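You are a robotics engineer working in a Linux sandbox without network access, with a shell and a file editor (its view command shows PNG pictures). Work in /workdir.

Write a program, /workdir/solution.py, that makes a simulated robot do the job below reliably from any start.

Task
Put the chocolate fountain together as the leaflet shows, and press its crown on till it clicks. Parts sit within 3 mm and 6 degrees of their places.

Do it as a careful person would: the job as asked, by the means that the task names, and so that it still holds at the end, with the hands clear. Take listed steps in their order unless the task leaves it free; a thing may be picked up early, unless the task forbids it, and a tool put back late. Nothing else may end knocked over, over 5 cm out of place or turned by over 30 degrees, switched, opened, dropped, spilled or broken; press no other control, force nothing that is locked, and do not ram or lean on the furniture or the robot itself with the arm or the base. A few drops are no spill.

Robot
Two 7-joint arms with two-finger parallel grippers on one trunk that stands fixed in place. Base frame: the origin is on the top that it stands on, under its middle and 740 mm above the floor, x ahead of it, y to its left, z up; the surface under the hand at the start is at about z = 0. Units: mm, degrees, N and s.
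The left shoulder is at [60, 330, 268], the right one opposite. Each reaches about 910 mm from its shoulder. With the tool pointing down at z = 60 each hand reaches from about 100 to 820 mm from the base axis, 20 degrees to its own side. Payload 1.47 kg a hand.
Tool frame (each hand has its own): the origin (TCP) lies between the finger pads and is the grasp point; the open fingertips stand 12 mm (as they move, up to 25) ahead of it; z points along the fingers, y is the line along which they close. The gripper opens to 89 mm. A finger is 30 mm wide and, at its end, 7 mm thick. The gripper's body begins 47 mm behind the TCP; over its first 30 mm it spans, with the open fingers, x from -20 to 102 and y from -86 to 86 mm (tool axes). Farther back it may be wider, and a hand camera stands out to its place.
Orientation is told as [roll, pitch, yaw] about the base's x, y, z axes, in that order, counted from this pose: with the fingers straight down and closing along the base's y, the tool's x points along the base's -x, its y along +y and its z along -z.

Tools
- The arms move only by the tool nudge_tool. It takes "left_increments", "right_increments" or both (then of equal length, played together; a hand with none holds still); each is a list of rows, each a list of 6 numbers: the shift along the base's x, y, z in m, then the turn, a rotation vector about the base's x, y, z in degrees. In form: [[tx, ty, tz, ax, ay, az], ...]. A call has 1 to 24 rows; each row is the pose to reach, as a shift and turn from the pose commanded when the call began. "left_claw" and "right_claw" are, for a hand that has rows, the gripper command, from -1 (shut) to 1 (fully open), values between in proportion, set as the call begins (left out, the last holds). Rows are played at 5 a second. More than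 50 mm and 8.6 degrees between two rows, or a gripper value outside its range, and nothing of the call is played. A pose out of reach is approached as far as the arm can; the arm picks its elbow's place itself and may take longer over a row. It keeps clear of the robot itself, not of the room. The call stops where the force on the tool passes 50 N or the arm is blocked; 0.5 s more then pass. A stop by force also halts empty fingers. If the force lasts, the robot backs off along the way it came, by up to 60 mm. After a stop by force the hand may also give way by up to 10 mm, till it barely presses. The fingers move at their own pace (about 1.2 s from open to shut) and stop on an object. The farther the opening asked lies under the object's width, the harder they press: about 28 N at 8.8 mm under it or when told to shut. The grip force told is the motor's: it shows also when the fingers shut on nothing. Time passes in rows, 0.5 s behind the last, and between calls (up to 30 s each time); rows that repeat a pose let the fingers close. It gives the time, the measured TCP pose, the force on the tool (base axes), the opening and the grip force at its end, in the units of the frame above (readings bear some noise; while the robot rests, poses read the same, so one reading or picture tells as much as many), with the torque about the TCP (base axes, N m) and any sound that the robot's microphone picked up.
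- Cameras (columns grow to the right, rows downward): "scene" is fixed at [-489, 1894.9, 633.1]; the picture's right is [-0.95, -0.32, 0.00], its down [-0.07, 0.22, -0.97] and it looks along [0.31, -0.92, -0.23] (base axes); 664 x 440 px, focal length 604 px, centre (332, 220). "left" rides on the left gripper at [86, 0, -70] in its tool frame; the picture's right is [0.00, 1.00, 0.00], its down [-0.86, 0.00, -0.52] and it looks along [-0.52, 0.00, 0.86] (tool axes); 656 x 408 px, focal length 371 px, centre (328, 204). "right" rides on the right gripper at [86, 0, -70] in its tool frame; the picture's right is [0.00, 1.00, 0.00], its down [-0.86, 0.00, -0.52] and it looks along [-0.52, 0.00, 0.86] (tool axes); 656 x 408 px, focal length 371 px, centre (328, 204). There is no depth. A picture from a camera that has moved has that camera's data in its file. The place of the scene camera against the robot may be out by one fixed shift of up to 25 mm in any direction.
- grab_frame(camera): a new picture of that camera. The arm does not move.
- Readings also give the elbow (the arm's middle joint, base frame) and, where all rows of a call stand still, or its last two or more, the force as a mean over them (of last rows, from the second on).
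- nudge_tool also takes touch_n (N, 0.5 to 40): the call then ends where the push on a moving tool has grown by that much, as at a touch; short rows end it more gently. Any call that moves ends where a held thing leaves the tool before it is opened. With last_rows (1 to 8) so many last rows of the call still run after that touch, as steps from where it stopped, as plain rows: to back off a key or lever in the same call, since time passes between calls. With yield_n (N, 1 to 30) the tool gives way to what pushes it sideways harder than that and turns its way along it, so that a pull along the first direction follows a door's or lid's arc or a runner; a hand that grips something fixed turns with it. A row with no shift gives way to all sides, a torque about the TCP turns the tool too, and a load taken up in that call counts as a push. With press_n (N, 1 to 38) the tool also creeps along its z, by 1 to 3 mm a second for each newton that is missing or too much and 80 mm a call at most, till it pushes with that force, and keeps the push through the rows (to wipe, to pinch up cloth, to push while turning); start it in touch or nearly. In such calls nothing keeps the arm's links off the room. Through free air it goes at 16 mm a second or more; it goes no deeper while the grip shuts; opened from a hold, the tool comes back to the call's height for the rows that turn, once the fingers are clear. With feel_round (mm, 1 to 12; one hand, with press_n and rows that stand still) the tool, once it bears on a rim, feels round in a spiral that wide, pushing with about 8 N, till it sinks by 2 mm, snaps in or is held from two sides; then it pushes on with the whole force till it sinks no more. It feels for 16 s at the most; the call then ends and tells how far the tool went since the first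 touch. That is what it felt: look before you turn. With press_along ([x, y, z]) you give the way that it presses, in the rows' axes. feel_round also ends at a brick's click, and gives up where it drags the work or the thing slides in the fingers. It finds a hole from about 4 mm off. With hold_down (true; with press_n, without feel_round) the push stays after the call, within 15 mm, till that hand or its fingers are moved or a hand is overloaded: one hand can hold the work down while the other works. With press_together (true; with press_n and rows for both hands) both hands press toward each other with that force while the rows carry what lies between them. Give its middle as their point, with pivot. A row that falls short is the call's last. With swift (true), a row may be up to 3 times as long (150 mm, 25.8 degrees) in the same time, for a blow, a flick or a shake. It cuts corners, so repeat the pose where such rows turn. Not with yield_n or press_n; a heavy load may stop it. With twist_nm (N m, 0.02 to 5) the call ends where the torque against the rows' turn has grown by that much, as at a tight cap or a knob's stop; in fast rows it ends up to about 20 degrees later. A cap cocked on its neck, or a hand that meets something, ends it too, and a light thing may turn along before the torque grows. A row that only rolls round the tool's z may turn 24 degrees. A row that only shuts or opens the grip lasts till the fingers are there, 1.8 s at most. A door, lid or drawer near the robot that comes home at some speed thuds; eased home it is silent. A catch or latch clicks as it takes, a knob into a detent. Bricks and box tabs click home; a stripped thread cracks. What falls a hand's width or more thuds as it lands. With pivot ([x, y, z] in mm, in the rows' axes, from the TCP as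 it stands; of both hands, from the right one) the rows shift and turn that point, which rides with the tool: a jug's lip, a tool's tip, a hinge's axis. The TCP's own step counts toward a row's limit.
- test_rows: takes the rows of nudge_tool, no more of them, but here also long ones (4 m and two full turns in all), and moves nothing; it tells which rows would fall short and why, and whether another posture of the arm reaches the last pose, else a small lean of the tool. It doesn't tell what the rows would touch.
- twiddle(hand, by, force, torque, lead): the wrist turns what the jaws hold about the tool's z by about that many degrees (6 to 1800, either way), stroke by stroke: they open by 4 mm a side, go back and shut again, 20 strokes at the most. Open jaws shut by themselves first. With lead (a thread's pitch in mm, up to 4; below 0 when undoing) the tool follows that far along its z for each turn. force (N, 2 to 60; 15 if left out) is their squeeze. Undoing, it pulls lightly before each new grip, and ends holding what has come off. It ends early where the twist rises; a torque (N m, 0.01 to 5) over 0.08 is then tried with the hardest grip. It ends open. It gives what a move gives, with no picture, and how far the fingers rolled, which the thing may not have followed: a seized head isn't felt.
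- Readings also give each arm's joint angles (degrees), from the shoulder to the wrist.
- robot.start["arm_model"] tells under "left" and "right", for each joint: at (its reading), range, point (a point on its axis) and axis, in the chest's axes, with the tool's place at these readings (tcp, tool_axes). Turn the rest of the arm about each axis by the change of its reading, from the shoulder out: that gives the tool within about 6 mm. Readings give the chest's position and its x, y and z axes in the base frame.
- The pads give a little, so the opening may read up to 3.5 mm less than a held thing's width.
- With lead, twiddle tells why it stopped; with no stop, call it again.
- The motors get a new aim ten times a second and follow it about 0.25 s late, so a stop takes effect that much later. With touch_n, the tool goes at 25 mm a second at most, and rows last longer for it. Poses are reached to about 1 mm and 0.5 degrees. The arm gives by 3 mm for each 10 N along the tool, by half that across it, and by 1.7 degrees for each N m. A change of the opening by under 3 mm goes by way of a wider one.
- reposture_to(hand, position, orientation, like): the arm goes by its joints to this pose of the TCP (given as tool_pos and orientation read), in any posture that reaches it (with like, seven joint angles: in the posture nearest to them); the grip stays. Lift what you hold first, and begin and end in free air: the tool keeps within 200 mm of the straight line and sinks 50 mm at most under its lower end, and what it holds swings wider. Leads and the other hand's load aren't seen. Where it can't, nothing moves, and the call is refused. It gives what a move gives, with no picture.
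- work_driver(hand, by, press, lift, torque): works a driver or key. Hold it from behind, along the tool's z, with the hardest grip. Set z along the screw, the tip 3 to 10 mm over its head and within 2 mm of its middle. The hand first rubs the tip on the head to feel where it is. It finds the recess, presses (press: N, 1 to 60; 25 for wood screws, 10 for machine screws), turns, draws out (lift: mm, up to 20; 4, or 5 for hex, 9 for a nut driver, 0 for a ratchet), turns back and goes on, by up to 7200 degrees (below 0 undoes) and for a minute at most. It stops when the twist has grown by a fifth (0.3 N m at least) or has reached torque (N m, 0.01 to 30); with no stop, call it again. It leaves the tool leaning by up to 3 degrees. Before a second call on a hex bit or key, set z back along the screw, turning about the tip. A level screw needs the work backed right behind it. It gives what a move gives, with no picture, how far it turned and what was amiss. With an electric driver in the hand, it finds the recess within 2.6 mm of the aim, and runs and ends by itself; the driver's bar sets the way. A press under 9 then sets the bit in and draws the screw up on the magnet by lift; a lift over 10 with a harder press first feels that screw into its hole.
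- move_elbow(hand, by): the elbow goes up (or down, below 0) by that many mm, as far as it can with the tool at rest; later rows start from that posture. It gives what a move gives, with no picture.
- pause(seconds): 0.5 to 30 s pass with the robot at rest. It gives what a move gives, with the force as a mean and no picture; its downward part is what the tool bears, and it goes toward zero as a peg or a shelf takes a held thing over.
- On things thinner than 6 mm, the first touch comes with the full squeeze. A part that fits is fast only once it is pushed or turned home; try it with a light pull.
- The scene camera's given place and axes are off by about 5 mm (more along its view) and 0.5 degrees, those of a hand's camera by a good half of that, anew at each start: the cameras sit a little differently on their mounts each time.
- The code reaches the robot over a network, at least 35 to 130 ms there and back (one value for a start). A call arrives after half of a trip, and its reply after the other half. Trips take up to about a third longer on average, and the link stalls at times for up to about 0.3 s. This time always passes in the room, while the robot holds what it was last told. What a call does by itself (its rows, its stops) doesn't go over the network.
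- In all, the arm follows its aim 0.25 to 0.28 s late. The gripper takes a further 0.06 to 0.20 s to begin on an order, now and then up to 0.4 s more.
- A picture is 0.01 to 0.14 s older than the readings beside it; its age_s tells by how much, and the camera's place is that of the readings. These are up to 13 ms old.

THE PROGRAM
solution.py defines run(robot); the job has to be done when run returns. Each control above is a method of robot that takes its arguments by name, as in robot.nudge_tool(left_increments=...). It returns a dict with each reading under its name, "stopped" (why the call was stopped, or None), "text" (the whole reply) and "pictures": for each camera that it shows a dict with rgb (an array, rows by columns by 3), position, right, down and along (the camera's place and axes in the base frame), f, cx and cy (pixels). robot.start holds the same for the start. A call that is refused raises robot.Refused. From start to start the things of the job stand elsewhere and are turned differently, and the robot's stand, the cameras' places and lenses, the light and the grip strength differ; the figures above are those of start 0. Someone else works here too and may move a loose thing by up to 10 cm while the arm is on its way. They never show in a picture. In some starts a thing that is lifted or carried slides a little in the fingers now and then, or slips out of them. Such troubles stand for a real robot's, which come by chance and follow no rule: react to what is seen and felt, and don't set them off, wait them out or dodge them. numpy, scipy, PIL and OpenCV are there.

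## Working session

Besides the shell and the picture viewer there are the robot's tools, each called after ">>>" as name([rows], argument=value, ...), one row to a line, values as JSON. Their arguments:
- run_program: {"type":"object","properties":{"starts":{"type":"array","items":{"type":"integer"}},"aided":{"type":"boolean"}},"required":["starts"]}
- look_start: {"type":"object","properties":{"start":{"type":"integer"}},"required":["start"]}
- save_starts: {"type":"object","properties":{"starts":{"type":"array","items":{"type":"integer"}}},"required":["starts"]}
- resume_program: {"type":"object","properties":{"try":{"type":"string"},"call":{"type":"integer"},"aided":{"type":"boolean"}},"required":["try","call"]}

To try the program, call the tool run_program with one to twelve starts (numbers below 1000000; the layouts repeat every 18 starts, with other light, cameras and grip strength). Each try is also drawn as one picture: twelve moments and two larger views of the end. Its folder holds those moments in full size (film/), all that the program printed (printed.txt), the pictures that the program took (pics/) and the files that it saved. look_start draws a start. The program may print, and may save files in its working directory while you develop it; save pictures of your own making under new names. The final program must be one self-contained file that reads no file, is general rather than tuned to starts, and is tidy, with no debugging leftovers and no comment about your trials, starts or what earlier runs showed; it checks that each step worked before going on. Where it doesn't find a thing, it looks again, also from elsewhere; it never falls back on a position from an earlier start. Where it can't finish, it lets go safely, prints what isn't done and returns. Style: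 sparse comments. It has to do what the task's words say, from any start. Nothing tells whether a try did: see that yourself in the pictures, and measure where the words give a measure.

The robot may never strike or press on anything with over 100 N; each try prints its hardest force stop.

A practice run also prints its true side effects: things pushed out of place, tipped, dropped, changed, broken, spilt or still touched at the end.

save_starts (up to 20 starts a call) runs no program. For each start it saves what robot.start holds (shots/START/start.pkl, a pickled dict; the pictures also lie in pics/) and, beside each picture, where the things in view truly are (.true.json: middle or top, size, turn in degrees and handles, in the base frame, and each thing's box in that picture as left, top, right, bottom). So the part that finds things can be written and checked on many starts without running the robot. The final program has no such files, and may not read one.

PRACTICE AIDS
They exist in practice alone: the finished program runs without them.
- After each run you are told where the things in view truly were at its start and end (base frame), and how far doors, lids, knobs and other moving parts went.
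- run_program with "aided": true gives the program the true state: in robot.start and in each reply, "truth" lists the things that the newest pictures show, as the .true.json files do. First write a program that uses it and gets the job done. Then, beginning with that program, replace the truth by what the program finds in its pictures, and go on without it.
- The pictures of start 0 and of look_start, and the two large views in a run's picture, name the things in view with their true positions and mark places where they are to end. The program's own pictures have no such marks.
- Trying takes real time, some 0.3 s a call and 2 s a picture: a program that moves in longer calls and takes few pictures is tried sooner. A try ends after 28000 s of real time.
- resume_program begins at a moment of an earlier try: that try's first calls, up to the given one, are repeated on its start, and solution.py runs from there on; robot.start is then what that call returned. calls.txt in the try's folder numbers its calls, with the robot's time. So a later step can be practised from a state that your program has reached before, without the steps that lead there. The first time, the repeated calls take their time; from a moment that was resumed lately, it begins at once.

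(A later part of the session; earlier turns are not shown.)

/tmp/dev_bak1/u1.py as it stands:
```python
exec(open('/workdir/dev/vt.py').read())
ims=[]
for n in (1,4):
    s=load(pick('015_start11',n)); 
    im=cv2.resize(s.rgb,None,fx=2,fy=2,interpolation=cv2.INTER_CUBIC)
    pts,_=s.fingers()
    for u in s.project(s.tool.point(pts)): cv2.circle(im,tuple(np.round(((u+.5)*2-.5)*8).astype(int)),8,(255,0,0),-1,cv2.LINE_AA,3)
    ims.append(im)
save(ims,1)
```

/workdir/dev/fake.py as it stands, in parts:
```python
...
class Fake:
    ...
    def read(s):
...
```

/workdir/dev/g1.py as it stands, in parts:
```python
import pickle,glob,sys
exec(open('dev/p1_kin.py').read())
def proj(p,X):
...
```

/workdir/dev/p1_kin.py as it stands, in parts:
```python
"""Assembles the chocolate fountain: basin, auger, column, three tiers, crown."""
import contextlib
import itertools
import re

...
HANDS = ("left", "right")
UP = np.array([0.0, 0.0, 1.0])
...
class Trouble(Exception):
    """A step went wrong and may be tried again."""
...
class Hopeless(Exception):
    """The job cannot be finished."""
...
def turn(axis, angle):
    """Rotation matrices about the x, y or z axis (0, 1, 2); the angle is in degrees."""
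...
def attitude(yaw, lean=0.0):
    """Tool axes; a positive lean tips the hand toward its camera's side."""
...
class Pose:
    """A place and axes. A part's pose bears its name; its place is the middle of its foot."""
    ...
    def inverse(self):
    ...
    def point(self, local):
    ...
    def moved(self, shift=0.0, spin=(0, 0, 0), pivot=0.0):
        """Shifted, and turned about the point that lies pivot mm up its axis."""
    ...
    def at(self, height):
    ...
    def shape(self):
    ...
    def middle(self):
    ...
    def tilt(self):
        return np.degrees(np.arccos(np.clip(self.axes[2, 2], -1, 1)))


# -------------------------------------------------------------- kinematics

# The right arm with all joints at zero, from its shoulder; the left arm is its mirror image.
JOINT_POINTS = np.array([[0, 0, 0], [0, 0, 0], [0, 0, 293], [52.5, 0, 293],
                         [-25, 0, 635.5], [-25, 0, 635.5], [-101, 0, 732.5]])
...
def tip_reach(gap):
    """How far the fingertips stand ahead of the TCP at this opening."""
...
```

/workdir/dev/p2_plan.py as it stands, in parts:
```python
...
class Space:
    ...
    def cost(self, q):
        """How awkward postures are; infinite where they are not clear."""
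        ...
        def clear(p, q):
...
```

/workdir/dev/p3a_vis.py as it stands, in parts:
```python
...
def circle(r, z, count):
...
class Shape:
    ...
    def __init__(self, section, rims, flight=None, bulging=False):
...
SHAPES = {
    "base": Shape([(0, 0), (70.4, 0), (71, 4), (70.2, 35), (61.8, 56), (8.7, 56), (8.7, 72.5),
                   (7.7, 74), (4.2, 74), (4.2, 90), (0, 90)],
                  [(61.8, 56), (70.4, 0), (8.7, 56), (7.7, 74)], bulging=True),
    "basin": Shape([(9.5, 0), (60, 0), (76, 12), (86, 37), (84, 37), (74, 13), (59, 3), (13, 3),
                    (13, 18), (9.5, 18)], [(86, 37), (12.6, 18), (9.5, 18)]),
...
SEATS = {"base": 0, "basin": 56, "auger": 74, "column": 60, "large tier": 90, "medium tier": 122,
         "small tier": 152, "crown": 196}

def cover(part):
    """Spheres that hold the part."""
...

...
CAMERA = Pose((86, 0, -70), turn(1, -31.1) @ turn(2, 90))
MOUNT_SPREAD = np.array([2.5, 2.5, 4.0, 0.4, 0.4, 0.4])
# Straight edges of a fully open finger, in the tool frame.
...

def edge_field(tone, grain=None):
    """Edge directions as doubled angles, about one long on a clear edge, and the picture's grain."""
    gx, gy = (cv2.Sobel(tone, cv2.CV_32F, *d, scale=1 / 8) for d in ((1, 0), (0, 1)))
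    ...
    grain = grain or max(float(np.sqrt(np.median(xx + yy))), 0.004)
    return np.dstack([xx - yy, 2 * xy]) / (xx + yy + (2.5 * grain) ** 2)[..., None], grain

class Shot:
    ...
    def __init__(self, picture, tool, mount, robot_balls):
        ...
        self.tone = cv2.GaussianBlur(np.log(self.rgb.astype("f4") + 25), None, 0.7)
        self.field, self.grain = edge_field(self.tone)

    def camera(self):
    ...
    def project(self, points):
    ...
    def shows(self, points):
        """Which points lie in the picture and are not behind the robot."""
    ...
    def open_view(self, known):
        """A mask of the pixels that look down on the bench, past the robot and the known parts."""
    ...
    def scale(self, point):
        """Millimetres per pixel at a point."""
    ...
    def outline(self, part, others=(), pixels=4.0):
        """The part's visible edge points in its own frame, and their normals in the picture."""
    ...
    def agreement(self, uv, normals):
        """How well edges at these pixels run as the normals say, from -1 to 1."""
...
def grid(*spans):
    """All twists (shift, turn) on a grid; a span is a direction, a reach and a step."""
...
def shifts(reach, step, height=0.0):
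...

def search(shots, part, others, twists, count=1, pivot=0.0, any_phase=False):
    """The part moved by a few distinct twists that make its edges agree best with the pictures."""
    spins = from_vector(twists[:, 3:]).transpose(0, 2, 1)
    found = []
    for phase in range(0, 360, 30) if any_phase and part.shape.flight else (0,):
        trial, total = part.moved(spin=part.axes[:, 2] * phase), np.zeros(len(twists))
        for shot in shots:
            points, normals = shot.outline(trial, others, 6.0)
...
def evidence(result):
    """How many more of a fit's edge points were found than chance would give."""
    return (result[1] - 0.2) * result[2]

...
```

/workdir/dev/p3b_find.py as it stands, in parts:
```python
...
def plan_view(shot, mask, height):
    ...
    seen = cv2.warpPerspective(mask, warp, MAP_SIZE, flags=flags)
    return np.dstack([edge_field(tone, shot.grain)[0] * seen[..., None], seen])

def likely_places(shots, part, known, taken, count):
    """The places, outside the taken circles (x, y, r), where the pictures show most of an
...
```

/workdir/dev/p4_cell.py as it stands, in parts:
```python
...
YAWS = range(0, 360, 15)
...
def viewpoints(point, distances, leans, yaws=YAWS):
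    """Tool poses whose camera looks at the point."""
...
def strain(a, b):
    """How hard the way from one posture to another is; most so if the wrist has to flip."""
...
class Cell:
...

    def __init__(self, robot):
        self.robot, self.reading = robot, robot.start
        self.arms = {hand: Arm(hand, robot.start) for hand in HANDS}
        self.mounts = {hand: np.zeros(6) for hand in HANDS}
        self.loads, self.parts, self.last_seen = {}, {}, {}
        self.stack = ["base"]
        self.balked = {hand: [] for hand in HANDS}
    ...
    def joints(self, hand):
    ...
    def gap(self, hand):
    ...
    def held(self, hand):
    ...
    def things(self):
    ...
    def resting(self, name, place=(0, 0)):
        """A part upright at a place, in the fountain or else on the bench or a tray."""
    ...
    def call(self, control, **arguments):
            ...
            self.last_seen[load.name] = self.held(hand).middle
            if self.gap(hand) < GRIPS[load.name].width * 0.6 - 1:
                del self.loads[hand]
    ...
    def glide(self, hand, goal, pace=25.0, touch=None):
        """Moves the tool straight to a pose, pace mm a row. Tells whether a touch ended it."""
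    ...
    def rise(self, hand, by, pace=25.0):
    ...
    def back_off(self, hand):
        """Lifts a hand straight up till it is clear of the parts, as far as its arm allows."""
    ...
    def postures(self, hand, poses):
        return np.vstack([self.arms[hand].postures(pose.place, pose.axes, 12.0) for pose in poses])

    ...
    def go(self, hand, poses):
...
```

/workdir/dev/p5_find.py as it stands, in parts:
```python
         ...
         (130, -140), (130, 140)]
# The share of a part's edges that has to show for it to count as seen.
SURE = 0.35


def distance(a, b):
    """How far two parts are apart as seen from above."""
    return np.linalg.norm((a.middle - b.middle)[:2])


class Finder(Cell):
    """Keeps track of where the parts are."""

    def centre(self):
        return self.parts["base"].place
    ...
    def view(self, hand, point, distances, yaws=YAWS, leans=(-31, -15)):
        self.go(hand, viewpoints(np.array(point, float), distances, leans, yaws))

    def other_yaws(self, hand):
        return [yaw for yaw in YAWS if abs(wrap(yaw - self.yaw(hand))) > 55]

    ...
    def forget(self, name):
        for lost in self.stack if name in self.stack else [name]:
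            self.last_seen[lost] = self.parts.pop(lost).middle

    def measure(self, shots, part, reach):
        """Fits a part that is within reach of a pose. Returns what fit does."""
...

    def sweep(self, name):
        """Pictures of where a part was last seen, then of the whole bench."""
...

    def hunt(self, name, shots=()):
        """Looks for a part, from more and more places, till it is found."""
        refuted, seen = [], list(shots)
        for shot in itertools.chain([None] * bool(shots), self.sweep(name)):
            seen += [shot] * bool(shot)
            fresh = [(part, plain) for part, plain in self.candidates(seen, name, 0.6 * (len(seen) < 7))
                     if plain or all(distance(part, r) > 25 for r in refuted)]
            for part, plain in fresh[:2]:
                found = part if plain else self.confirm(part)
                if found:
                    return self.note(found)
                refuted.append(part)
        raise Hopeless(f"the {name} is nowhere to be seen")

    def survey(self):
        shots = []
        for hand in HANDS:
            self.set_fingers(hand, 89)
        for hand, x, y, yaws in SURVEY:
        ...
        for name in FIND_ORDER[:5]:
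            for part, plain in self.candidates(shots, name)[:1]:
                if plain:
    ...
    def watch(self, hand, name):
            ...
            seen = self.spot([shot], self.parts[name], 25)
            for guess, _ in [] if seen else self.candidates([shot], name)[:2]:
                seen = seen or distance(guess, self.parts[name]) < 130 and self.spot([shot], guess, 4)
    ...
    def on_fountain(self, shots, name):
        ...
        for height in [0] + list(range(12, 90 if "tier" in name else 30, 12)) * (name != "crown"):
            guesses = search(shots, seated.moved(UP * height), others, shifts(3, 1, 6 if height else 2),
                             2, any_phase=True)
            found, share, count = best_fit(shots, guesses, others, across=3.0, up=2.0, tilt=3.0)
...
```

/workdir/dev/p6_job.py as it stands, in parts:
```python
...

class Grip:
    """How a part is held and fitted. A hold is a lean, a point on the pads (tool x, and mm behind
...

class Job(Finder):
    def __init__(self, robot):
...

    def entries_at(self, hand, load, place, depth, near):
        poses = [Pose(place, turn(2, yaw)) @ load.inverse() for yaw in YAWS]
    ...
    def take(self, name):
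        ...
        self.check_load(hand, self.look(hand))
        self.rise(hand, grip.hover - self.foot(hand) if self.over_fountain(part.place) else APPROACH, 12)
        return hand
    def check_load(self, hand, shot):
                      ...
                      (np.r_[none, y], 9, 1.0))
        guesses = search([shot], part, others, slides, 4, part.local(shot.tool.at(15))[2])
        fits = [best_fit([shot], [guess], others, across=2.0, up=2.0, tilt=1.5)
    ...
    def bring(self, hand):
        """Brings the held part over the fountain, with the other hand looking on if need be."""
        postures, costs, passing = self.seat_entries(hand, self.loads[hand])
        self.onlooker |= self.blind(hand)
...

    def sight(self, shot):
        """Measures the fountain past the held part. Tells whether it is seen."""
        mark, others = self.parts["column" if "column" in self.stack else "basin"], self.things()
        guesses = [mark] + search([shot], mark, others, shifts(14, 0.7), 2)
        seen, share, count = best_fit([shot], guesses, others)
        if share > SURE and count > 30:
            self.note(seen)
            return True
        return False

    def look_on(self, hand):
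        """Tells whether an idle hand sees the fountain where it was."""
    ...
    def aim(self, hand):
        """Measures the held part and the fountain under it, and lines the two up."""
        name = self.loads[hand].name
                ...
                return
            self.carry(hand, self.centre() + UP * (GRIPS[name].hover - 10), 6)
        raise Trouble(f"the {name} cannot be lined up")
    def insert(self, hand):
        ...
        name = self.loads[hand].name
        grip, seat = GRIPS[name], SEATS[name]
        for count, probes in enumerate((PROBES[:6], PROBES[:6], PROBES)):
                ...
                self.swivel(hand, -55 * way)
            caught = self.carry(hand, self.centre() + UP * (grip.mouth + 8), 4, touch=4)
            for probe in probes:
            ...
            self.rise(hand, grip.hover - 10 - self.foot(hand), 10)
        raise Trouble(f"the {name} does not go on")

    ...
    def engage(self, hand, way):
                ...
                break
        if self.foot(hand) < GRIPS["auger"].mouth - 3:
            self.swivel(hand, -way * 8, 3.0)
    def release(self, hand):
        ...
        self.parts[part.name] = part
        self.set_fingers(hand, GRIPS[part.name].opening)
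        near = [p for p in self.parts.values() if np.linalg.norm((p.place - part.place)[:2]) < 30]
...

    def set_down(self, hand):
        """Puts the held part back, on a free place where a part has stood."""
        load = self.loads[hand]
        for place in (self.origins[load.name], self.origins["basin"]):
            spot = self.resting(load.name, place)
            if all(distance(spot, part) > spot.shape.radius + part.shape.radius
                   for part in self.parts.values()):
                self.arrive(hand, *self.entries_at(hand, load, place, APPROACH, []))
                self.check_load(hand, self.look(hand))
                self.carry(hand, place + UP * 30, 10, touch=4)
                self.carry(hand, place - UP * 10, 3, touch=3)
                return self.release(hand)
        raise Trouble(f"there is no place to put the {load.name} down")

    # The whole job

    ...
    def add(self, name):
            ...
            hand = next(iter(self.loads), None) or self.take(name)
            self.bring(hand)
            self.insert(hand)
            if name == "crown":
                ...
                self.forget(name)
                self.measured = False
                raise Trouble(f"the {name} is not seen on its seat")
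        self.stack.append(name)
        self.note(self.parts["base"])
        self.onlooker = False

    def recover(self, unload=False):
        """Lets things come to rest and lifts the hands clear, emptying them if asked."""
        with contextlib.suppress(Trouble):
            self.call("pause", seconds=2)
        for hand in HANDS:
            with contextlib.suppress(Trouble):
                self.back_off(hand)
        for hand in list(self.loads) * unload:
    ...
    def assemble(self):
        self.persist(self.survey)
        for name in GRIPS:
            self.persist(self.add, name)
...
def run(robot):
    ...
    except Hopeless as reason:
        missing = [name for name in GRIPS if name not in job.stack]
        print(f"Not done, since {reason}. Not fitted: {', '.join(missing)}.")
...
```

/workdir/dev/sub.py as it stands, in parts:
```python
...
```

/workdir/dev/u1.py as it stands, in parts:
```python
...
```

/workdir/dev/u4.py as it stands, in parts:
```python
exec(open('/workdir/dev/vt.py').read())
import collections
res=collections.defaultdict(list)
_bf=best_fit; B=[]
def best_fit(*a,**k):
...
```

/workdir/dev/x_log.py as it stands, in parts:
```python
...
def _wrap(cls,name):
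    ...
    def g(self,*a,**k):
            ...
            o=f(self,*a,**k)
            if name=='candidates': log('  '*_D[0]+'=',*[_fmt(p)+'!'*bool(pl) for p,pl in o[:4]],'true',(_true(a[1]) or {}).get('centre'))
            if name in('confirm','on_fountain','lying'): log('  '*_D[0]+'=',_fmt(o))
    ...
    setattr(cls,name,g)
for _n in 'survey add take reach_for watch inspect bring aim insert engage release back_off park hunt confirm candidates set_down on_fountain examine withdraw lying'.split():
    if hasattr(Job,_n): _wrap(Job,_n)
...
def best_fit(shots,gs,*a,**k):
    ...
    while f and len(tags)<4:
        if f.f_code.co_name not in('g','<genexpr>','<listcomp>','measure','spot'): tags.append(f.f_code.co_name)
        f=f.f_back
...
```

```bash
cd /workdir && mkdir -p dev/bak1 && cp dev/p*.py dev/x_log.py dev/bak1/ && cat > /tmp/ed.py <<'E'
import sys; sys.path.insert(0,'dev')
from sub import *
sub('dev/p1_kin.py',
('import contextlib\n','import contextlib\nimport copy\n'),
('''        return np.degrees(np.arccos(np.clip(self.axes[2, 2], -1, 1)))
''','''        return np.degrees(np.arccos(np.clip(self.axes[2, 2], -1, 1)))

    @property
    def bottom(self):
        r, z = self.shape.section.T
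        return self.place[2] + (z * self.axes[2, 2] - r * np.hypot(*self.axes[:2, 2])).min()
'''))
sub('dev/p3a_vis.py',
('''def cover(part):''','''# The tilts at which a part can come to lie when it falls over.
FALLEN = {"auger": [90], "column": [93], "crown": [78, 180]}


def grounded(part):
    """The part lowered onto the bench or a tray; the auger's flight or peg keeps it higher."""
    return part.moved(UP * ((6 if part.shape.flight else 2) - part.bottom))


def laid(name, place, heading=0.0, tilt=0.0):
    """A part on the bench, with its middle over a place."""
    axes = turn(2, heading) @ turn(1, tilt)
    return grounded(Pose(np.r_[place[:2], 0] - axes[:, 2] * SHAPES[name].height / 2, axes, name))


def straightened(part):
    """The part upright, unless it leans so far that it must stand on something."""
    if part.tilt > min(5, 150 / part.shape.radius):
        return part
    return Pose(part.middle - UP * part.shape.height / 2, None, part.name)


def phases(part, step=30):
    """The part in all the turns about its axis that look different."""
    angles = range(0, 360, step) if part.shape.flight else [0]
    return [part.moved(spin=part.axes[:, 2] * angle) for angle in angles]


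def cover(part):'''),
('''def edge_field(tone, grain=None):
    """Edge directions as doubled angles, about one long on a clear edge, and the picture's grain."""''',
'''def edge_field(tone, faint, grain=None):
    """Edge directions as doubled angles, and the picture's grain. The field is about one long on
    a clear edge, and half that on one that is faint times as strong as the grain."""'''),
('(2.5 * grain) ** 2','(faint * grain) ** 2'),
('edge_field(self.tone)','edge_field(self.tone, 1.4)'),
('''def search(shots, part, others, twists, count=1, pivot=0.0, any_phase=False):
    """The part moved by a few distinct twists that make its edges agree best with the pictures."""''',
'''def search(shots, trials, others, twists, count=1, pivot=0.0):
    """The few trial poses, each moved by a twist, whose edges agree best with the pictures."""'''),
('''    for phase in range(0, 360, 30) if any_phase and part.shape.flight else (0,):
        trial, total = part.moved(spin=part.axes[:, 2] * phase), np.zeros(len(twists))
''','''    for trial in trials:
        total = np.zeros(len(twists))
'''),
('(result[1] - 0.2)','(result[1] - CHANCE)'),
('''MOUNT_SPREAD = np''','''# The share of a part's edges that shows by chance, and the share at which it counts as seen.
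CHANCE, SURE = 0.22, 0.36
MOUNT_SPREAD = np'''),
)
sub('dev/p3b_find.py',('edge_field(tone, shot.grain)','edge_field(tone, 2.5, shot.grain)'))
open('dev/p3b_find.py','a').write('''

def fallen_places(shot, name, known, count):
    """The poses in which the picture shows most of a part that has fallen over."""
    x, y, _, _, _, spin = np.eye(6)
    coarse = copy.copy(shot)
    coarse.field = cv2.GaussianBlur(shot.field * shot.open_view(known)[..., None], None, 1.2)
    tiles = np.mgrid[20:520:60, -640:660:60, :1].reshape(3, -1).T.astype(float)
    tiles = tiles[shot.shows(tiles) & (np.linalg.norm(tiles - shot.nominal.place, axis=1) < 560)]
    twists = grid((x, 32, 2.0), (y, 32, 2.0), (spin, 6, 6))
    found = []
    for tile, tilt in itertools.product(tiles, FALLEN.get(name, ())):
        trials = [laid(name, tile, heading, tilt) for heading in range(0, 360 * (tilt < 180) + 1, 18)]
        part = search([coarse], trials[-20:], (), twists, 1, SHAPES[name].height / 2)[0]
        points, normals = shot.outline(part, known)
        if len(points) > 30:
            merit = coarse.agreement(shot.project(part.point(points)), normals).sum()
            found.append((merit / (len(points) + 40), part))
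    twists = grid((x, 3, 1.0), (y, 3, 1.0), (spin, 4.5, 1.5))
    return [search([shot], phases(part), known, twists, 1, part.shape.height / 2)[0]
            for _, part in sorted(found, key=lambda f: -f[0])[:count]]
''')
sub('dev/p4_cell.py',
('''        self.loads, self.parts, self.last_seen = {}, {}, {}
''','''        self.loads, self.widths, self.parts, self.last_seen = {}, {}, {}, {}
'''),
('self.gap(hand) < GRIPS[load.name].width * 0.6 - 1','self.gap(hand) < self.widths[hand] - 4.5'))
sub('dev/p5_find.py',
('''# The share of a part's edges that has to show for it to count as seen.
SURE = 0.35
''',''),
('''    def centre(self):''','''    def __init__(self, robot):
        super().__init__(robot)
        self.rests = {}

    def centre(self):'''),
('''            self.last_seen[lost] = self.parts.pop(lost).middle
''','''            self.last_seen[lost] = self.parts.pop(lost).middle
'''))
cut('dev/p5_find.py','    def measure(','    def sweep(','''    def measure(self, shots, part, reach=10):
        """Fits a part that is within reach of a pose. Returns what fit does."""
        step = max(1.5 * min(shot.scale(part.middle) for shot in shots), reach / 30)
        others, loose = self.things(), part.name not in self.stack
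        rough = search(shots, phases(part), others, shifts(reach, step))
        guesses = search(shots, rough, others, shifts(4, 0.67, 2.0 * loose), 3)
        return best_fit(shots, guesses, others, up=2.0 * loose, tilt=1.2 * loose)

    def measure_askew(self, shots, part):
        """Fits a part that may lean on something, such as the rim of a tray."""
        others, half = self.things(), part.shape.height / 2
        step = 160 / np.hypot(part.shape.radius, half)
        spins = shifts(5, 1)[:, :3]
        trials = [grounded(trial.moved(spin=part.axes @ spin * step, pivot=half))
                  for spin in spins[np.linalg.norm(spins, axis=1) < 5.1] for trial in phases(part, 120)]
        guesses = [search(shots, phases(rough), others, shifts(2.1, 0.7, 4))[0]
                   for rough in search(shots, trials, others, shifts(15, 1.5), 8)]
        return best_fit(shots, guesses, others, up=3.0, tilt=step)

    def spot(self, shots, part, reach):
        """The part as measured near a pose, resting as it is known to, or None if it is not there."""
        if part.name not in self.stack:
            rest = self.rests.get(part.name, self.resting(part.name))
            part = rest.moved((part.middle - rest.middle) * [1, 1, 0])
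        found, share, count = self.measure(shots, part, reach)
        return found if share > SURE and count > 30 else None

    def candidates(self, shots, name, fallen=False):
        """Where the pictures may show a part: its weight, pose and whether it is plain to see."""
        group = self.stack if name in self.stack else [name]
        known = [part for part in self.things() if part.name not in group]
        taken = [(0, 0, 55)] + [(*arm.shoulder[:2], 60) for arm in self.arms.values()]
        taken += [(*p.place[:2], p.shape.radius) for p in self.parts.values() if p.name not in group]
        guesses = likely_places(shots, self.resting(name), known, taken, 16)
        guesses += [(part, 0) for part in (fallen_places(shots[-1], name, known, 8) if fallen else ())]
        found = []
        for guess, merit in guesses:
            part, share, count = self.measure(shots, guess, 4)
            weight = (share - CHANCE) * np.sqrt(count) * (0.4 if part.middle[0] > LEAFLET else 1.0)
            if share > 0.3 and count > 25:
                found.append((weight, part, merit > 0.36 and weight > 2.5))
        return sorted(found, key=lambda f: -f[0])

    def confirm(self, part, fallen):
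        """Looks closely, from two sides, at what may be a part. Returns it if it is one."""
        hand, shots, guesses = self.free_hand(part.middle), [], [part]
        measure = self.measure_askew if fallen else self.measure
        for _ in range(2):
            try:
                self.view(hand, part.middle, (210, 260, 320), self.other_yaws(hand) if shots else YAWS,
                          (-60, -5))
            except NoWay:
                try:
                    self.view(hand, part.middle, (210, 290, 380), YAWS, (-45, -31, -15, 15, 30))
                except NoWay:
                    return None
            shots.append(self.look(hand))
            if len(shots) == 1:
                guesses += [guess for _, guess, _ in self.candidates(shots, part.name, fallen)[:3]]
            fits = [measure(shots, guess) for guess in guesses]
            part, share, count = max(fits, key=lambda f: (f[1] - CHANCE) * np.sqrt(f[2]))
            if share < SURE - 0.03 or count < 60:
                return None
        needed = SURE if part.shape.flight else 0.45
        return part if share > needed + 0.1 * (part.middle[0] > LEAFLET) else None

''')
cut('dev/p5_find.py','    def hunt(','    def survey(','''    def hunt(self, name, shots=()):
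        """Looks for a part, from more and more places, till it is found."""
        fallen = name in self.last_seen and name not in self.stack
        refuted, seen = [], list(shots)
        for shot in itertools.chain([None] * bool(shots), self.sweep(name)):
            seen += [shot] * bool(shot)
            fresh = [(part, plain) for weight, part, plain in self.candidates(seen, name, fallen)
                     if weight > 0.6 * (len(seen) < 7) and sum(alike(part, r) for r in refuted)
                     < 1 + (weight > 2)]
            for part, plain in fresh[:2]:
                found = part if plain and not fallen else self.confirm(part, fallen)
                if found:
                    self.rests[name] = straightened(found) if fallen else self.resting(name)
                    return self.note(found)
                refuted.append(part)
        raise Hopeless(f"the {name} is nowhere to be seen")

''')
sub('dev/p5_find.py',
('''

def distance(a, b):''','''# Beyond this x, what looks like a part is more likely a drawing on the leaflet.
LEAFLET = 495


def distance(a, b):'''),
('''

class Finder''','''

def alike(a, b):
    return distance(a, b) < 25 and a.axes[:, 2] @ b.axes[:, 2] > 0.8


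class Finder'''),
('for part, plain in self.candidates(shots, name)[:1]','for _, part, plain in self.candidates(shots, name)[:1]'),
('for guess, _ in [] if seen','for _, guess, _ in [] if seen'),
('''search(shots, seated.moved(UP * height), others, shifts(3, 1, 6 if height else 2),
                             2, any_phase=True)''','''search(shots, phases(seated.moved(UP * height)), others,
                             shifts(3, 1, 6 if height else 2), 2)'''))
E
python /tmp/ed.py && grep -n 'def resting' -A4 dev/p4_cell.py && cat dev/fake.py | head -70
```

```text
67:    def resting(self, name, place=(0, 0)):
68-        """A part upright at a place, in the fountain or else on the bench or a tray."""
69-        height = SEATS[name] if name in self.stack else 8 if name == "auger" else 2
70-        return Pose((*place[:2], height), None, name)
71-
import pickle,json,sys,time,glob
for f in sorted(glob.glob('/workdir/dev/p[0-9]*.py')): exec(open(f).read())
np.set_printoptions(precision=1,suppress=True,linewidth=200)
class Fake:
    class Refused(Exception): pass
    def __init__(s,n):
        s.start=pickle.load(open(f'/workdir/shots/{n}/start.pkl','rb')); s.arms={h:Arm(h,s.start) for h in HANDS}
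        s.q={h:np.array(s.start[h+'_joint angles']) for h in HANDS}; s.gap={h:89. for h in HANDS}; s.n=0; s.job=None
    def read(s):
        r=dict(stopped=None,text='',time=0)
        for h in HANDS:
            p,a=s.arms[h].tool(s.q[h]); r[h+'_tool_pos']=p[0]; r[h+'_orientation']=Rotation.from_matrix(a[0]@TOOL_DOWN).as_euler('xyz',degrees=True)
            r[h+'_joint angles']=s.q[h]; r[h+'_finger_gap']=s.gap[h]
        return r
    def reposture_to(s,hand,like,**k): s.q[hand]=np.array(like); s.n+=1; return s.read()
    def pause(s,**k): return s.read()
    def nudge_tool(s,**k):
        for h in HANDS:
            if h+'_claw' in k: s.gap[h]=(k[h+'_claw']+1)*44.5 or s.width
            if h+'_increments' in k:
                r=np.array(k[h+'_increments'][-1]); p,a=s.arms[h].tool(s.q[h])
                q=s.arms[h].follow(s.q[h],p[0]+r[:3]*1000,from_vector(r[3:])@a[0],6)[0,-1]
                if s.arms[h].slack(q)<2: print('  !! limit',h,q)
                else: s.q[h]=q
        return s.read()
def layout(n):
    T={}
    for c in ('scene','left','right'):
        for t in json.load(open(f'/workdir/shots/{n}/pics/000_{c}.true.json'))['things']: T[t['name']]=t
    P={}
    for m in SHAPES:
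        for k,t in T.items():
            if m in k and 'tray' not in k: P[m]=Pose([*t['centre'][:2],t['foot_top_z'][0]],None,m)
    P.setdefault('column',Pose([160,380,0],None,'column'))
    return P
class J(Job):
    def look(s,h): return None
    def watch(s,h,n,*a): return None
    def spot(s,shots,p,r): return p
    def check_load(s,*a): pass
    def aim(s,h): pass
    def click(s,h): s.clicked=True
    def on_fountain(s,shots,n): return s.parts[n]
    def engage(s,h,w): s.swivel(h,55);s.swivel(h,55)
    def hunt(s,n,*a): raise Hopeless('lost '+n)
    def survey(s):
        for hand, x, y, yaws in SURVEY: s.view(hand, (x,y,0),[440],yaws,[-31])
        s.parts=s.P
    def take(s,n):
        s.robot.width=GRIPS[n].width; h=super().take(n); s.log.append(f'{n[:4]}:{h[0]}'); return h
    def travel(s,h,Q,c):
        n=s.robot.n; super().travel(h,Q,c)
        if s.robot.n-n>1: s.log.append(f'via{s.robot.n-n-1}')
    def arrive(s,h,Q,c,p=None):
        if p is not None and len(c): s.log.append(f'{c.min():.1f}')
        super().arrive(h,Q,c,p)
    def park(s,h,*a): s.log.append('P'+h[0]); super().park(h,*a)
def trial(n,seed):
    r=Fake(n); j=J(r); j.P=layout(n); j.log=[]; t0=time.time()
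    if seed:
        g=np.random.default_rng(seed*100+n)
        for m in ['base',g.choice([k for k in j.P if k not in('auger','base')])]:
            for _ in range(200):
                a=g.random()*6.28; p=j.P[m].moved(np.array([np.cos(a),np.sin(a),0])*g.uniform(50,100)); R=SHAPES[m].radius+(14 if m=='base' else 0)
                obs=[(q.place[:2],q.shape.radius) for k,q in j.P.items() if k!=m]+[((0,0),75),((60,330),70),((60,-330),70)]
                if all(np.linalg.norm(p.place[:2]-c)>R+rr+3 for c,rr in obs) and 30<p.place[0]<490-R and p.place[1]>-560: j.P[m]=p; j.log.append(f'{m}{p.place[:2]}'); break
    try: j.assemble(); j.withdraw(); ok='ok'
    except Hopeless as e: ok='FAIL '+str(e)
    print(n,seed,ok,f'{time.time()-t0:.0f}s moves {r.n}',' '.join(j.log),flush=True)
if __name__=='__main__':
```

```bash
cd /workdir && cat > /tmp/ed.py <<'E'
import sys; sys.path.insert(0,'dev')
from sub import *
sub('dev/p4_cell.py',
('self.loads, self.widths, self.parts','self.loads, self.holds, self.parts'),
('self.widths[hand] - 4.5','self.holds[hand].width - 6'))
sub('dev/p5_find.py',
('''        self.go(hand, viewpoints(np.array(point, float), distances, leans, yaws))
''','''        self.go(hand, viewpoints(np.array(point, float), distances, leans, yaws))
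        if self.gap(hand) < 85 and np.isfinite(self.space(hand, 89).cost(self.joints(hand))[0]):
            self.set_fingers(hand, 89)
'''))
p='dev/p6_job.py'
cut(p,'class Grip:','class Job(','''class Hold:
    """A way to hold a part: its width there, the hand's lean, a point on the pads (tool x, and mm
    behind the fingertips), that point's height on the part, and the part's tilt when put down."""

    def __init__(self, width, lean, x, inset, height, landing=0):
        self.width, self.lean, self.height, self.landing = width, lean, height, landing
        self.opening = width + 26
        self.pad = np.array([x, 0, tip_reach(width) - inset])

    def tool(self, part, yaw):
        axes = attitude(yaw, self.lean)
        return part @ Pose(UP * self.height - axes @ self.pad, axes)


# A part's foot is clear of the fountain at the height hover; its close fit begins at mouth.
# A part that none of its holds can take is first put down anew with its rescue hold.
# Leaning, the hand lets the column pass between its palm and its camera.
Step = collections.namedtuple("Step", "hover mouth holds rescue", defaults=[()])
STEPS = {
    "basin": Step(170, 73, [Hold(26, 0, 0, 0, 5.5)]),
    "auger": Step(125, 90, [Hold(10, 0, 0, 0, 128.5)], [Hold(10, -88, 0, 4, 143)]),
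    "column": Step(255, 74, [Hold(34, 0, 0, 0, 115), Hold(34, -30, -2, 14, 133),
                             Hold(34, -55, 0, 14, 133)], [Hold(34, -80, 0, 9, 131)]),
    "large tier": Step(245, 122, [Hold(53, -42, -6, 2, 31)]),
    "medium tier": Step(245, 154, [Hold(47, -42, -6, 2, 31)]),
    "small tier": Step(245, 190, [Hold(41, -42, -6, 2, 31)]),
    "crown": Step(255, 206, [Hold(54, -44, -7, 9, 27.5)], [Hold(42, 120, -8, 7, 7, 86)]),
}
APPROACH = 80.0
PROBES = np.vstack([np.zeros(3), circle(1.2, 0, 5), circle(2.5, 0, 7)])


def levelled(part):
    """The part, straightened, and turned about its axis so that its y axis is level."""
    part = straightened(part)
    heading = np.degrees(np.arctan2(part.axes[1, 2], part.axes[0, 2]))
    return Pose(part.place, turn(2, heading) @ turn(1, part.tilt), part.name)


''')
cut(p,'    def entries_at(','    def check_load(','''    def seat_entries(self, hand, load, hold):
        seat = SEATS[load.name]
        poses = [Pose(self.centre() + UP * seat, turn(2, yaw)) @ load.inverse() for yaw in YAWS]
        space = self.space(hand, hold.opening, self.stack, alone=True)
        return self.entries(hand, poses, STEPS[load.name].hover - seat, space, load.name == "auger")

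    def bench_entries(self, hand, load, hold):
        """Entries to the free places on which a part at least as wide has stood."""
        spots = [laid(load.name, place, yaw, hold.landing) for name, place in self.origins.items()
                 for yaw in YAWS if name != "auger" and SHAPES[name].radius >= load.shape.radius]
        poses = [spot @ load.inverse() for spot in spots
                 if all(distance(spot, part) > spot.shape.radius + part.shape.radius
                        for part in self.parts.values() if part.name != load.name)]
        space = self.space(hand, hold.opening, [load.name], alone=True)
        return self.entries(hand, poses, APPROACH, space)

    def ways_to_take(self, part, holds, placing):
        """The cost, hand, hold and entries of each way to take a part and put it elsewhere."""
        near = [part.name] + self.stack * bool(self.over_fountain(part.place))
        for hand, (rank, hold) in itertools.product(HANDS, enumerate(holds)):
            high, costs, passing = self.entries(hand, [hold.tool(part, yaw) for yaw in YAWS], APPROACH,
                                                self.space(hand, hold.opening, near, alone=True))
            if np.isfinite(costs).any():
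                over, later, _ = placing(hand, hold.tool(part, 0).inverse() @ part, hold)
                costs = costs + (later + 0.5 * strain(high[:, None], over)).min(1, initial=np.inf)
                across = max(part.place[1] * (-1 if hand == "left" else 1), 0) / 150
                if np.isfinite(costs).any():
                    yield costs.min() + rank + across, hand, hold, (high, costs, passing)

    def reach_for(self, name):
        """Brings the best suited hand over a part, and returns that hand."""
        part, step = levelled(self.parts[name]), STEPS[name]
        ways = (list(self.ways_to_take(part, step.holds, self.seat_entries))
                or list(self.ways_to_take(part, step.rescue, self.bench_entries)))
        if not ways:
            self.forget(name)
            raise Trouble(f"no hand can take the {name} to the fountain")
        _, hand, self.holds[hand], entries = min(ways, key=lambda way: way[0])
        self.arrive(hand, *entries)
        self.set_fingers(hand, self.holds[hand].opening)
        return hand

    def grasp_pose(self, hand, name):
        """The tool pose for the hand's hold that is nearest to the tool's attitude."""
        part = levelled(self.parts[name])
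        return self.holds[hand].tool(part, self.yaw(hand, part.axes))

    def take(self, name):
        shots, before = [], self.parts[name]
        hand = self.reach_for(name)
        hold = self.holds[hand]
        for allowed in (15, 5):
            shots.append(self.watch(hand, name))
            if distance(self.parts[name], before) > allowed:
                raise Trouble(f"the {name} has moved")
            before = self.parts[name]
            if len(shots) == 1:
                self.glide(hand, self.grasp_pose(hand, name).moved(UP * 40), 12)
        self.note(self.spot(shots, before, 2) or before)
        goal = self.grasp_pose(hand, name)
        if self.glide(hand, goal, 4, touch=5):
            if np.linalg.norm(self.tool(hand).place - goal.place) > 4:
                self.doubt(name, f"the fingers met something on the way to the {name}")
            self.rise(hand, 1.0)
        there = self.spot([self.look(hand)], self.parts[name], 8)
        if there and distance(there, self.parts[name]) > 5:
            raise Trouble(f"the {name} has moved")
        self.set_fingers(hand, 0)
        if abs(self.gap(hand) - hold.width) > 4:
            self.doubt(name, f"the fingers missed the {name}")
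        part = self.parts.pop(name)
        self.origins.setdefault(name, part.place)
        load = self.tool(hand).inverse() @ part
        self.anchors[hand] = self.loads[hand] = load.moved((0, -load.at(hold.height)[1], 0))
        self.check_load(hand, self.look(hand))
        above = STEPS[name].hover - self.foot(hand) if self.over_fountain(part.place) else APPROACH
        self.rise(hand, above, 12)
        return hand

    def doubt(self, name, trouble):
        """Gives up a grasp; the part is to be looked for afresh once the hand is clear."""
        self.recover()
        self.forget(name)
        raise Trouble(trouble)

''')
cut(p,'    def sight(','    def look_on(','''    def sight(self, shot):
        """Tells whether the fountain is seen, past the held part, where it was."""
        mark, others = self.parts["auger" if "column" in self.stack else "basin"], self.things()
        guesses = [mark] + search([shot], phases(mark), others, shifts(14, 0.7), 3)
        seen, share, count = best_fit([shot], guesses, others)
        return share > SURE and count > 30 and distance(seen, mark) < 5

''')
cut(p,'    def set_down(','    # The whole job','''    def set_down(self, hand):
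        """Puts the held part down on a free place; it is to be looked for afresh there."""
        part, hold = self.held(hand), self.holds[hand]
        facing = part.moved(spin=part.axes[:, 2] * self.yaw(hand, part.axes))
        self.arrive(hand, *self.bench_entries(hand, self.tool(hand).inverse() @ facing, hold))
        self.check_load(hand, self.look(hand))
        if not hold.landing:
            self.carry(hand, self.held(hand).place - UP * 10, 5, touch=4)
        for height, pace in ((20, 10), (-10, 2)):
            self.glide(hand, self.tool(hand).moved(UP * (height - self.held(hand).bottom)), pace, 3)
        self.release(hand)
        self.forget(part.name)

''')
sub(p,
('self.seat_entries(hand, self.loads[hand])','self.seat_entries(hand, self.loads[hand], self.holds[hand])'),
('search([shot], part, others, slides','search([shot], [part], others, slides'),
('''        """Measures the held part and the fountain under it, and lines the two up."""''',
 '''        """Measures the held part, checks the fountain under it, and lines the two up."""'''),
('(GRIPS[name].hover - 10), 6)','(STEPS[name].hover - 10), 6)'),
('grip, seat = GRIPS[name], SEATS[name]','step, seat = STEPS[name], SEATS[name]'),
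('''        raise Trouble(f"the {name} does not go on")''','''        self.measured = False
        raise Trouble(f"the {name} does not go on")'''),
('GRIPS["auger"]','STEPS["auger"]'),
('GRIPS[part.name].opening','self.holds[hand].opening'),
('''            self.bring(hand)
''','''            if self.holds[hand] in STEPS[name].rescue:
                self.set_down(hand)
                raise Trouble(f"the {name} had to be put down anew")
            self.bring(hand)
'''),
('''                raise Trouble(f"the {name} is not seen on its seat")
        self.stack.append(name)
        self.note(self.parts["base"])
''','''                raise Trouble(f"the {name} is not seen on its seat")
            self.note(seen)
        # The auger has play; any other part tells where the fountain's axis is.
        shift = (self.parts[name].middle - self.centre()) * (0.0 if name == "auger" else 0.5)
        self.stack.append(name)
        self.note(self.parts["base"].moved(shift))
'''),
('''            with contextlib.suppress(Trouble):
                self.back_off(hand)
''','''            with contextlib.suppress(Trouble):
                if hand not in self.loads and self.reading[hand + "_grasp_force"] > 5:
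                    self.set_fingers(hand, self.holds[hand].opening)
                self.back_off(hand)
'''),
('for name in GRIPS:','for name in STEPS:'),('for name in GRIPS if','for name in STEPS if'))
s=open(p).read().replace('grip.mouth','step.mouth').replace('grip.hover','step.hover'); open(p,'w').write(s)
sub('dev/p1_kin.py',('import contextlib\n','import collections\nimport contextlib\n'))
sub('dev/p4_cell.py',('''        return np.vstack([self.arms[hand].postures(pose.place, pose.axes, 12.0) for pose in poses])''',
'''        found = [self.arms[hand].postures(pose.place, pose.axes, 12.0) for pose in poses]
        return np.vstack([np.zeros((0, 7))] + found)'''))
sub('dev/x_log.py',("[_fmt(p)+'!'*bool(pl) for p,pl in o[:4]]","[f'{w:.1f}:'+_fmt(p)+'!'*bool(pl) for w,p,pl in o[:4]]"),("'measure','spot'","'measure','measure_askew','spot'"),("withdraw lying","withdraw recover"))
E
python /tmp/ed.py; grep -n 'GRIPS\|any_phase\|grip\.' dev/p*.py; grep -n 'def gaps' -A4 dev/p2_plan.py; cat dev/u2.py | head -30
```

```text
31:    def gaps(self, q):
32-        q = np.atleast_2d(q)
33-        if len(q) > 400:
34-            return np.vstack([self.gaps(q[i:i + 400]) for i in range(0, len(q), 400)])
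35-        every, radii = self.arm.balls(q, self.on_tool)
exec(open('/workdir/dev/vt.py').read())
def sup(s): 
    return Tracing(s,s.tool,s.fingers(),2).support(s.tool)/120
out=[]
for n in sorted(int(x.split('/')[-1]) for x in glob.glob('/workdir/shots/*')):
    st=pickle.load(open(f'/workdir/shots/{n}/start.pkl','rb'))
    class R: start=st
    c=Cell(R); line=f'{n:5d}'; sups=[]; ds=[]
    for h in HANDS:
        a=Shot(st['pictures'][h],c.tool(h),np.zeros(6),MAST); calibrate([a],[],(16,10,5,3,2))
        b=Shot(st['pictures'][h],c.tool(h),np.zeros(6),MAST); t0=time.time(); find_mount([b]); t=time.time()-t0
        line+=f' | {sup(a):.2f} {sup(b):.2f} d {np.abs(a.mount-b.mount).max():.1f} '+str(b.mount.round(1))
        sups.append(sup(b)); ds.append(np.abs(a.mount-b.mount).max()); out.append(b.mount)
    if min(sups)<0.8 or max(ds)>0.2: print(line)
print(t,np.mean(out,0),np.std(out,0))
```

```bash
cd /workdir && python - <<'E'
import sys; sys.path.insert(0,'dev')
from sub import *
sub('dev/fake.py',
("""        s.robot.width=GRIPS[n].width; h=super().take(n); s.log.append(f'{n[:4]}:{h[0]}'); return h
""","""        if n in s.fall:
            p=s.parts[n]; s.origins[n]=p.place; s.parts[n]=s.fall.pop(n); s.log.append(f'FALL{s.parts[n].middle}t{s.parts[n].tilt:.0f}')
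        h=super().take(n); s.log.append(f'{n[:4]}:{h[0]}{s.holds[h].lean}'); return h
    def reach_for(s,n):
        h=super().reach_for(n); s.robot.width=s.holds[h].width; return h
    def set_down(s,h):
        hold=s.holds[h]; n=s.loads[h].name; s.forget=lambda n:0; super().set_down(h); del s.forget
        p=s.parts[n]; s.parts[n]=laid(n,p.middle,np.degrees(np.arctan2(p.axes[1,2],p.axes[0,2])),78 if hold.landing else 0); s.log.append('down')
"""),
("r[h+'_finger_gap']=s.gap[h]","r[h+'_finger_gap']=s.gap[h]; r[h+'_grasp_force']=0"),
("    if seed:\n","""    j.fall={}
    if seed>=100:
        g=np.random.default_rng(seed*100+n)
        for m in FALLEN:
            for _ in range(500):
                a=g.random()*360; c=j.P[m].place+turn(2,a)[:,0]*g.uniform(40,110); p=laid(m,c,a+g.normal(0,30),g.choice(FALLEN[m]))
                obs=[(q.place[:2],q.shape.radius) for k,q in j.P.items() if list(SEATS).index(k)>list(SEATS).index(m)]+[(j.P['base'].place[:2],72),((0,0),75),((60,330),70),((60,-330),70)]
                if all(np.linalg.norm(b[:2]-c)>b[3]+rr for c,rr in obs for b in cover(p)) and all(30<b[0]<490 and b[1]>-570 for b in cover(p)): j.fall[m]=p; break
    elif seed:
"""),
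("        if p is not None and len(c): s.log.append(f'{c.min():.1f}')\n","        if p is not None and len(c) and c.min()>4: s.log.append(f'{c.min():.1f}')\n"),
("def layout(n):","print_=print\ndef print(*a,**k):\n    if 'anew' not in str(a[0]): print_(*a,**k)\ndef layout(n):"))
E
cat > dev/w7.py <<'E'
exec(open('/workdir/dev/vt.py').read())
def mk(s):
    c=Job.__new__(Job); c.parts=dict(s.things); c.loads={}; c.stack=s.d['stack']; c.arms=s.cell.arms; c.rests={}; return c
def f(p): return f'{p.middle.round(1)} t{p.tilt:.1f}'
for run,name,ns in (('019_start12','column',(36,37,38,39,40)),('019_start115','crown',(105,106,107,112,113,114))):
    for n in ns:
        s=load(pick(run,n)); c=mk(s); c.parts.pop(name,None); t0=time.time()
        C=c.candidates([s],name,True); t1=time.time()
        print(run,n,s.file[-12:],s.raw[name]['centre'],s.raw[name]['tilt'],[f'{w:.1f} {f(p)}' for w,p,_ in C[:3]],f'{t1-t0:.0f}s')
        if C:
            p,sh,k=c.measure_askew([s],C[0][1]); print('    askew',f(p),f'{sh:.2f}',k,f'{time.time()-t1:.0f}s')
E
(OMP_NUM_THREADS=1 python dev/w7.py & OMP_NUM_THREADS=1 python dev/u2.py; wait)
```

```text
    7 | 0.53 0.89 d 4.3 [-1.9 -1.   3.7 -0.2 -0.3  0.1] | 0.94 0.94 d 0.0 [ 0.2 -0.8  2.1 -0.2 -0.3 -0.1]
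   11 | 0.90 0.91 d 0.0 [-1.1 -1.5 -1.   0.3 -0.2 -0.1] | 0.38 0.86 d 2.8 [ 2.1 -0.2  5.  -0.4  0.1 -0.3]
   13 | 0.77 0.78 d 0.0 [ 1.4  0.8  1.2 -0.7  0.4 -0.1] | 0.90 0.90 d 0.0 [ 0.1  0.   1.6 -0.3 -0.5 -0.3]
   16 | 0.80 0.91 d 1.0 [-0.7 -0.5  1.6 -0.3 -0.   0.2] | 0.89 0.89 d 0.0 [-0.8  1.6  0.  -0.6 -0.7 -0.1]
  100 | 0.83 0.86 d 0.6 [-1.2  0.4 -6.2  0.2  0.2  0.1] | 0.88 0.88 d 0.0 [ 1.9  0.7 -0.6 -0.5 -0.3 -0.2]
  109 | 0.80 0.83 d 0.8 [ 0.1 -2.8 -0.5  0.6  0.3  0. ] | 0.92 0.92 d 0.0 [ 0.7 -0.4  2.4 -0.3 -0.2  0. ]
  110 | 0.79 0.79 d 0.1 [ 0.1  0.2  6.4 -0.5 -0.1 -0.4] | 0.91 0.91 d 0.0 [ 2.6 -0.4 -2.4  0.1  0.2 -0.2]
  111 | 0.52 0.83 d 4.9 [ 1.5 -1.8  6.9 -0.3  0.5  0. ] | 0.61 0.86 d 5.4 [ 3.4 -0.  -0.4  0.1  0.4 -0.1]
  115 | 0.50 0.85 d 5.9 [-2.5  1.8 -0.3 -0.4 -0.4 -0.1] | 0.54 0.89 d 5.1 [-1.2  1.9  2.2 -0.6 -0.4  0.2]
  117 | 0.90 0.92 d 0.7 [-0.2 -1.   0.1 -0.1  0.3 -0.4] | 0.79 0.79 d 0.0 [-0.5 -3.7  4.2  0.2 -0.5 -0.1]
  118 | 0.76 0.76 d 0.0 [ 0.7 -1.4  6.7 -0.7  0.   0.3] | 0.91 0.92 d 0.0 [ 0.3  2.   0.5 -0.6 -0.1  0.1]
  119 | 0.83 0.83 d 0.1 [-0.9  2.   2.3 -0.4  0.2 -0.1] | 0.79 0.80 d 0.0 [ 0.5 -2.4  8.1 -0.6 -0.3  0.2]
0.25181031227111816 [ 0.17 -0.23 -0.05 -0.17 -0.05  0.01] [1.09 1.39 3.33 0.32 0.31 0.18]
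019_start12 36 36_sweep.pkl [183.0, 395.0, 80.0] 9 ['1.4 [ 66.8 377.9  27.6] t93.0', '0.5 [ 71.3 556.5  77. ] t0.1'] 18s
    askew [ 68.2 371.7  29.6] t95.2 0.49 118 1s
019_start12 37 _confirm.pkl [183.0, 395.0, 80.0] 9 ['1.7 [195.4 389.8  76.7] t1.9', '1.4 [272.  351.1  26.5] t92.8', '1.3 [219.6 580.   25.5] t93.0'] 16s
    askew [187.7 391.9  76.7] t11.1 0.69 161 1s
019_start12 38 38_sweep.pkl [183.0, 395.0, 80.0] 9 ['1.6 [ 76.1 535.7  77. ] t0.3', '1.5 [335.4 587.6  27.6] t92.3', '1.4 [167.1 413.5  75. ] t0.9'] 21s
    askew [ 70.6 529.1  74.3] t9.7 0.71 30 0s
019_start12 39 39_sweep.pkl [183.0, 395.0, 80.0] 9 ['3.7 [191.3 396.4  75. ] t1.0', '2.1 [266.7 456.7  77. ] t0.2', '1.5 [177.1 570.   26.5] t93.3'] 22s
    askew [181.3 395.   76.2] t8.9 0.72 223 1s
019_start12 40 _confirm.pkl [183.0, 395.0, 80.0] 9 ['1.5 [268.  532.2  28.4] t93.0', '1.4 [226.9 294.6  25.6] t93.0', '1.3 [165.9 430.4  24.4] t93.1'] 20s
    askew [274.1 536.2  25.8] t88.9 0.45 76 0s
019_start115 105 _confirm.pkl [376.0, -566.0, 22.0] 13 ['2.6 [ 376.5 -567.1   17.9] t0.2', '1.9 [ 467.7 -529.4   24.5] t77.7', '1.5 [ 379.3 -567.5   23.6] t78.0'] 7s
    askew [ 377.4 -564.9   21. ] t12.2 0.81 70 0s
019_start115 106 06_watch.pkl [376.0, -566.0, 22.0] 13 ['3.7 [ 376.8 -563.3   16.7] t0.2', '2.2 [ 316.2 -493.5   25.5] t77.2', '1.3 [ 328.4 -570.4   23.4] t79.1'] 5s
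    askew [ 377.  -565.2   19.2] t10.3 0.84 95 0s
019_start115 107 07_watch.pkl [376.0, -566.0, 22.0] 13 ['3.8 [ 376.7 -563.2   15.8] t0.1', '2.4 [ 315.7 -492.4   23.5] t77.2', '1.5 [ 328.8 -569.5   27.4] t78.6'] 5s
    askew [ 376.9 -565.2   19.1] t10.3 0.84 95 0s
019_start115 112 12_sweep.pkl [429.0, -465.0, 18.0] 180 ['5.3 [ 433.4 -465.9   18.1] t180.0', '2.1 [ 428.2 -462.4   26.5] t77.8', '1.8 [ 210.6 -294.    23.5] t77.9'] 11s
    askew [ 432.6 -465.3   19.9] t179.7 0.86 70 0s
019_start115 113 _confirm.pkl [429.0, -465.0, 18.0] 180 ['5.6 [ 431.6 -464.8   18.6] t179.9', '2.0 [ 426.6 -469.5   26.6] t77.8', '1.5 [ 439.  -460.1   13.9] t0.1'] 8s
    askew [ 430.8 -465.5   20.7] t178.9 0.80 101 0s
019_start115 114 14_sweep.pkl [429.0, -465.0, 18.0] 180 ['5.1 [ 430.8 -462.1   18.3] t179.7', '1.3 [ 480.8 -265.7   23.6] t78.2', '1.0 [ 537.5 -234.3   18. ] t179.9'] 8s
    askew [ 430.7 -462.1   20.6] t178.8 0.76 94 0s
```

```bash
cd /workdir && python dev/u1.py 019_start12 36,38,40,41
```

```text
(no output)
```

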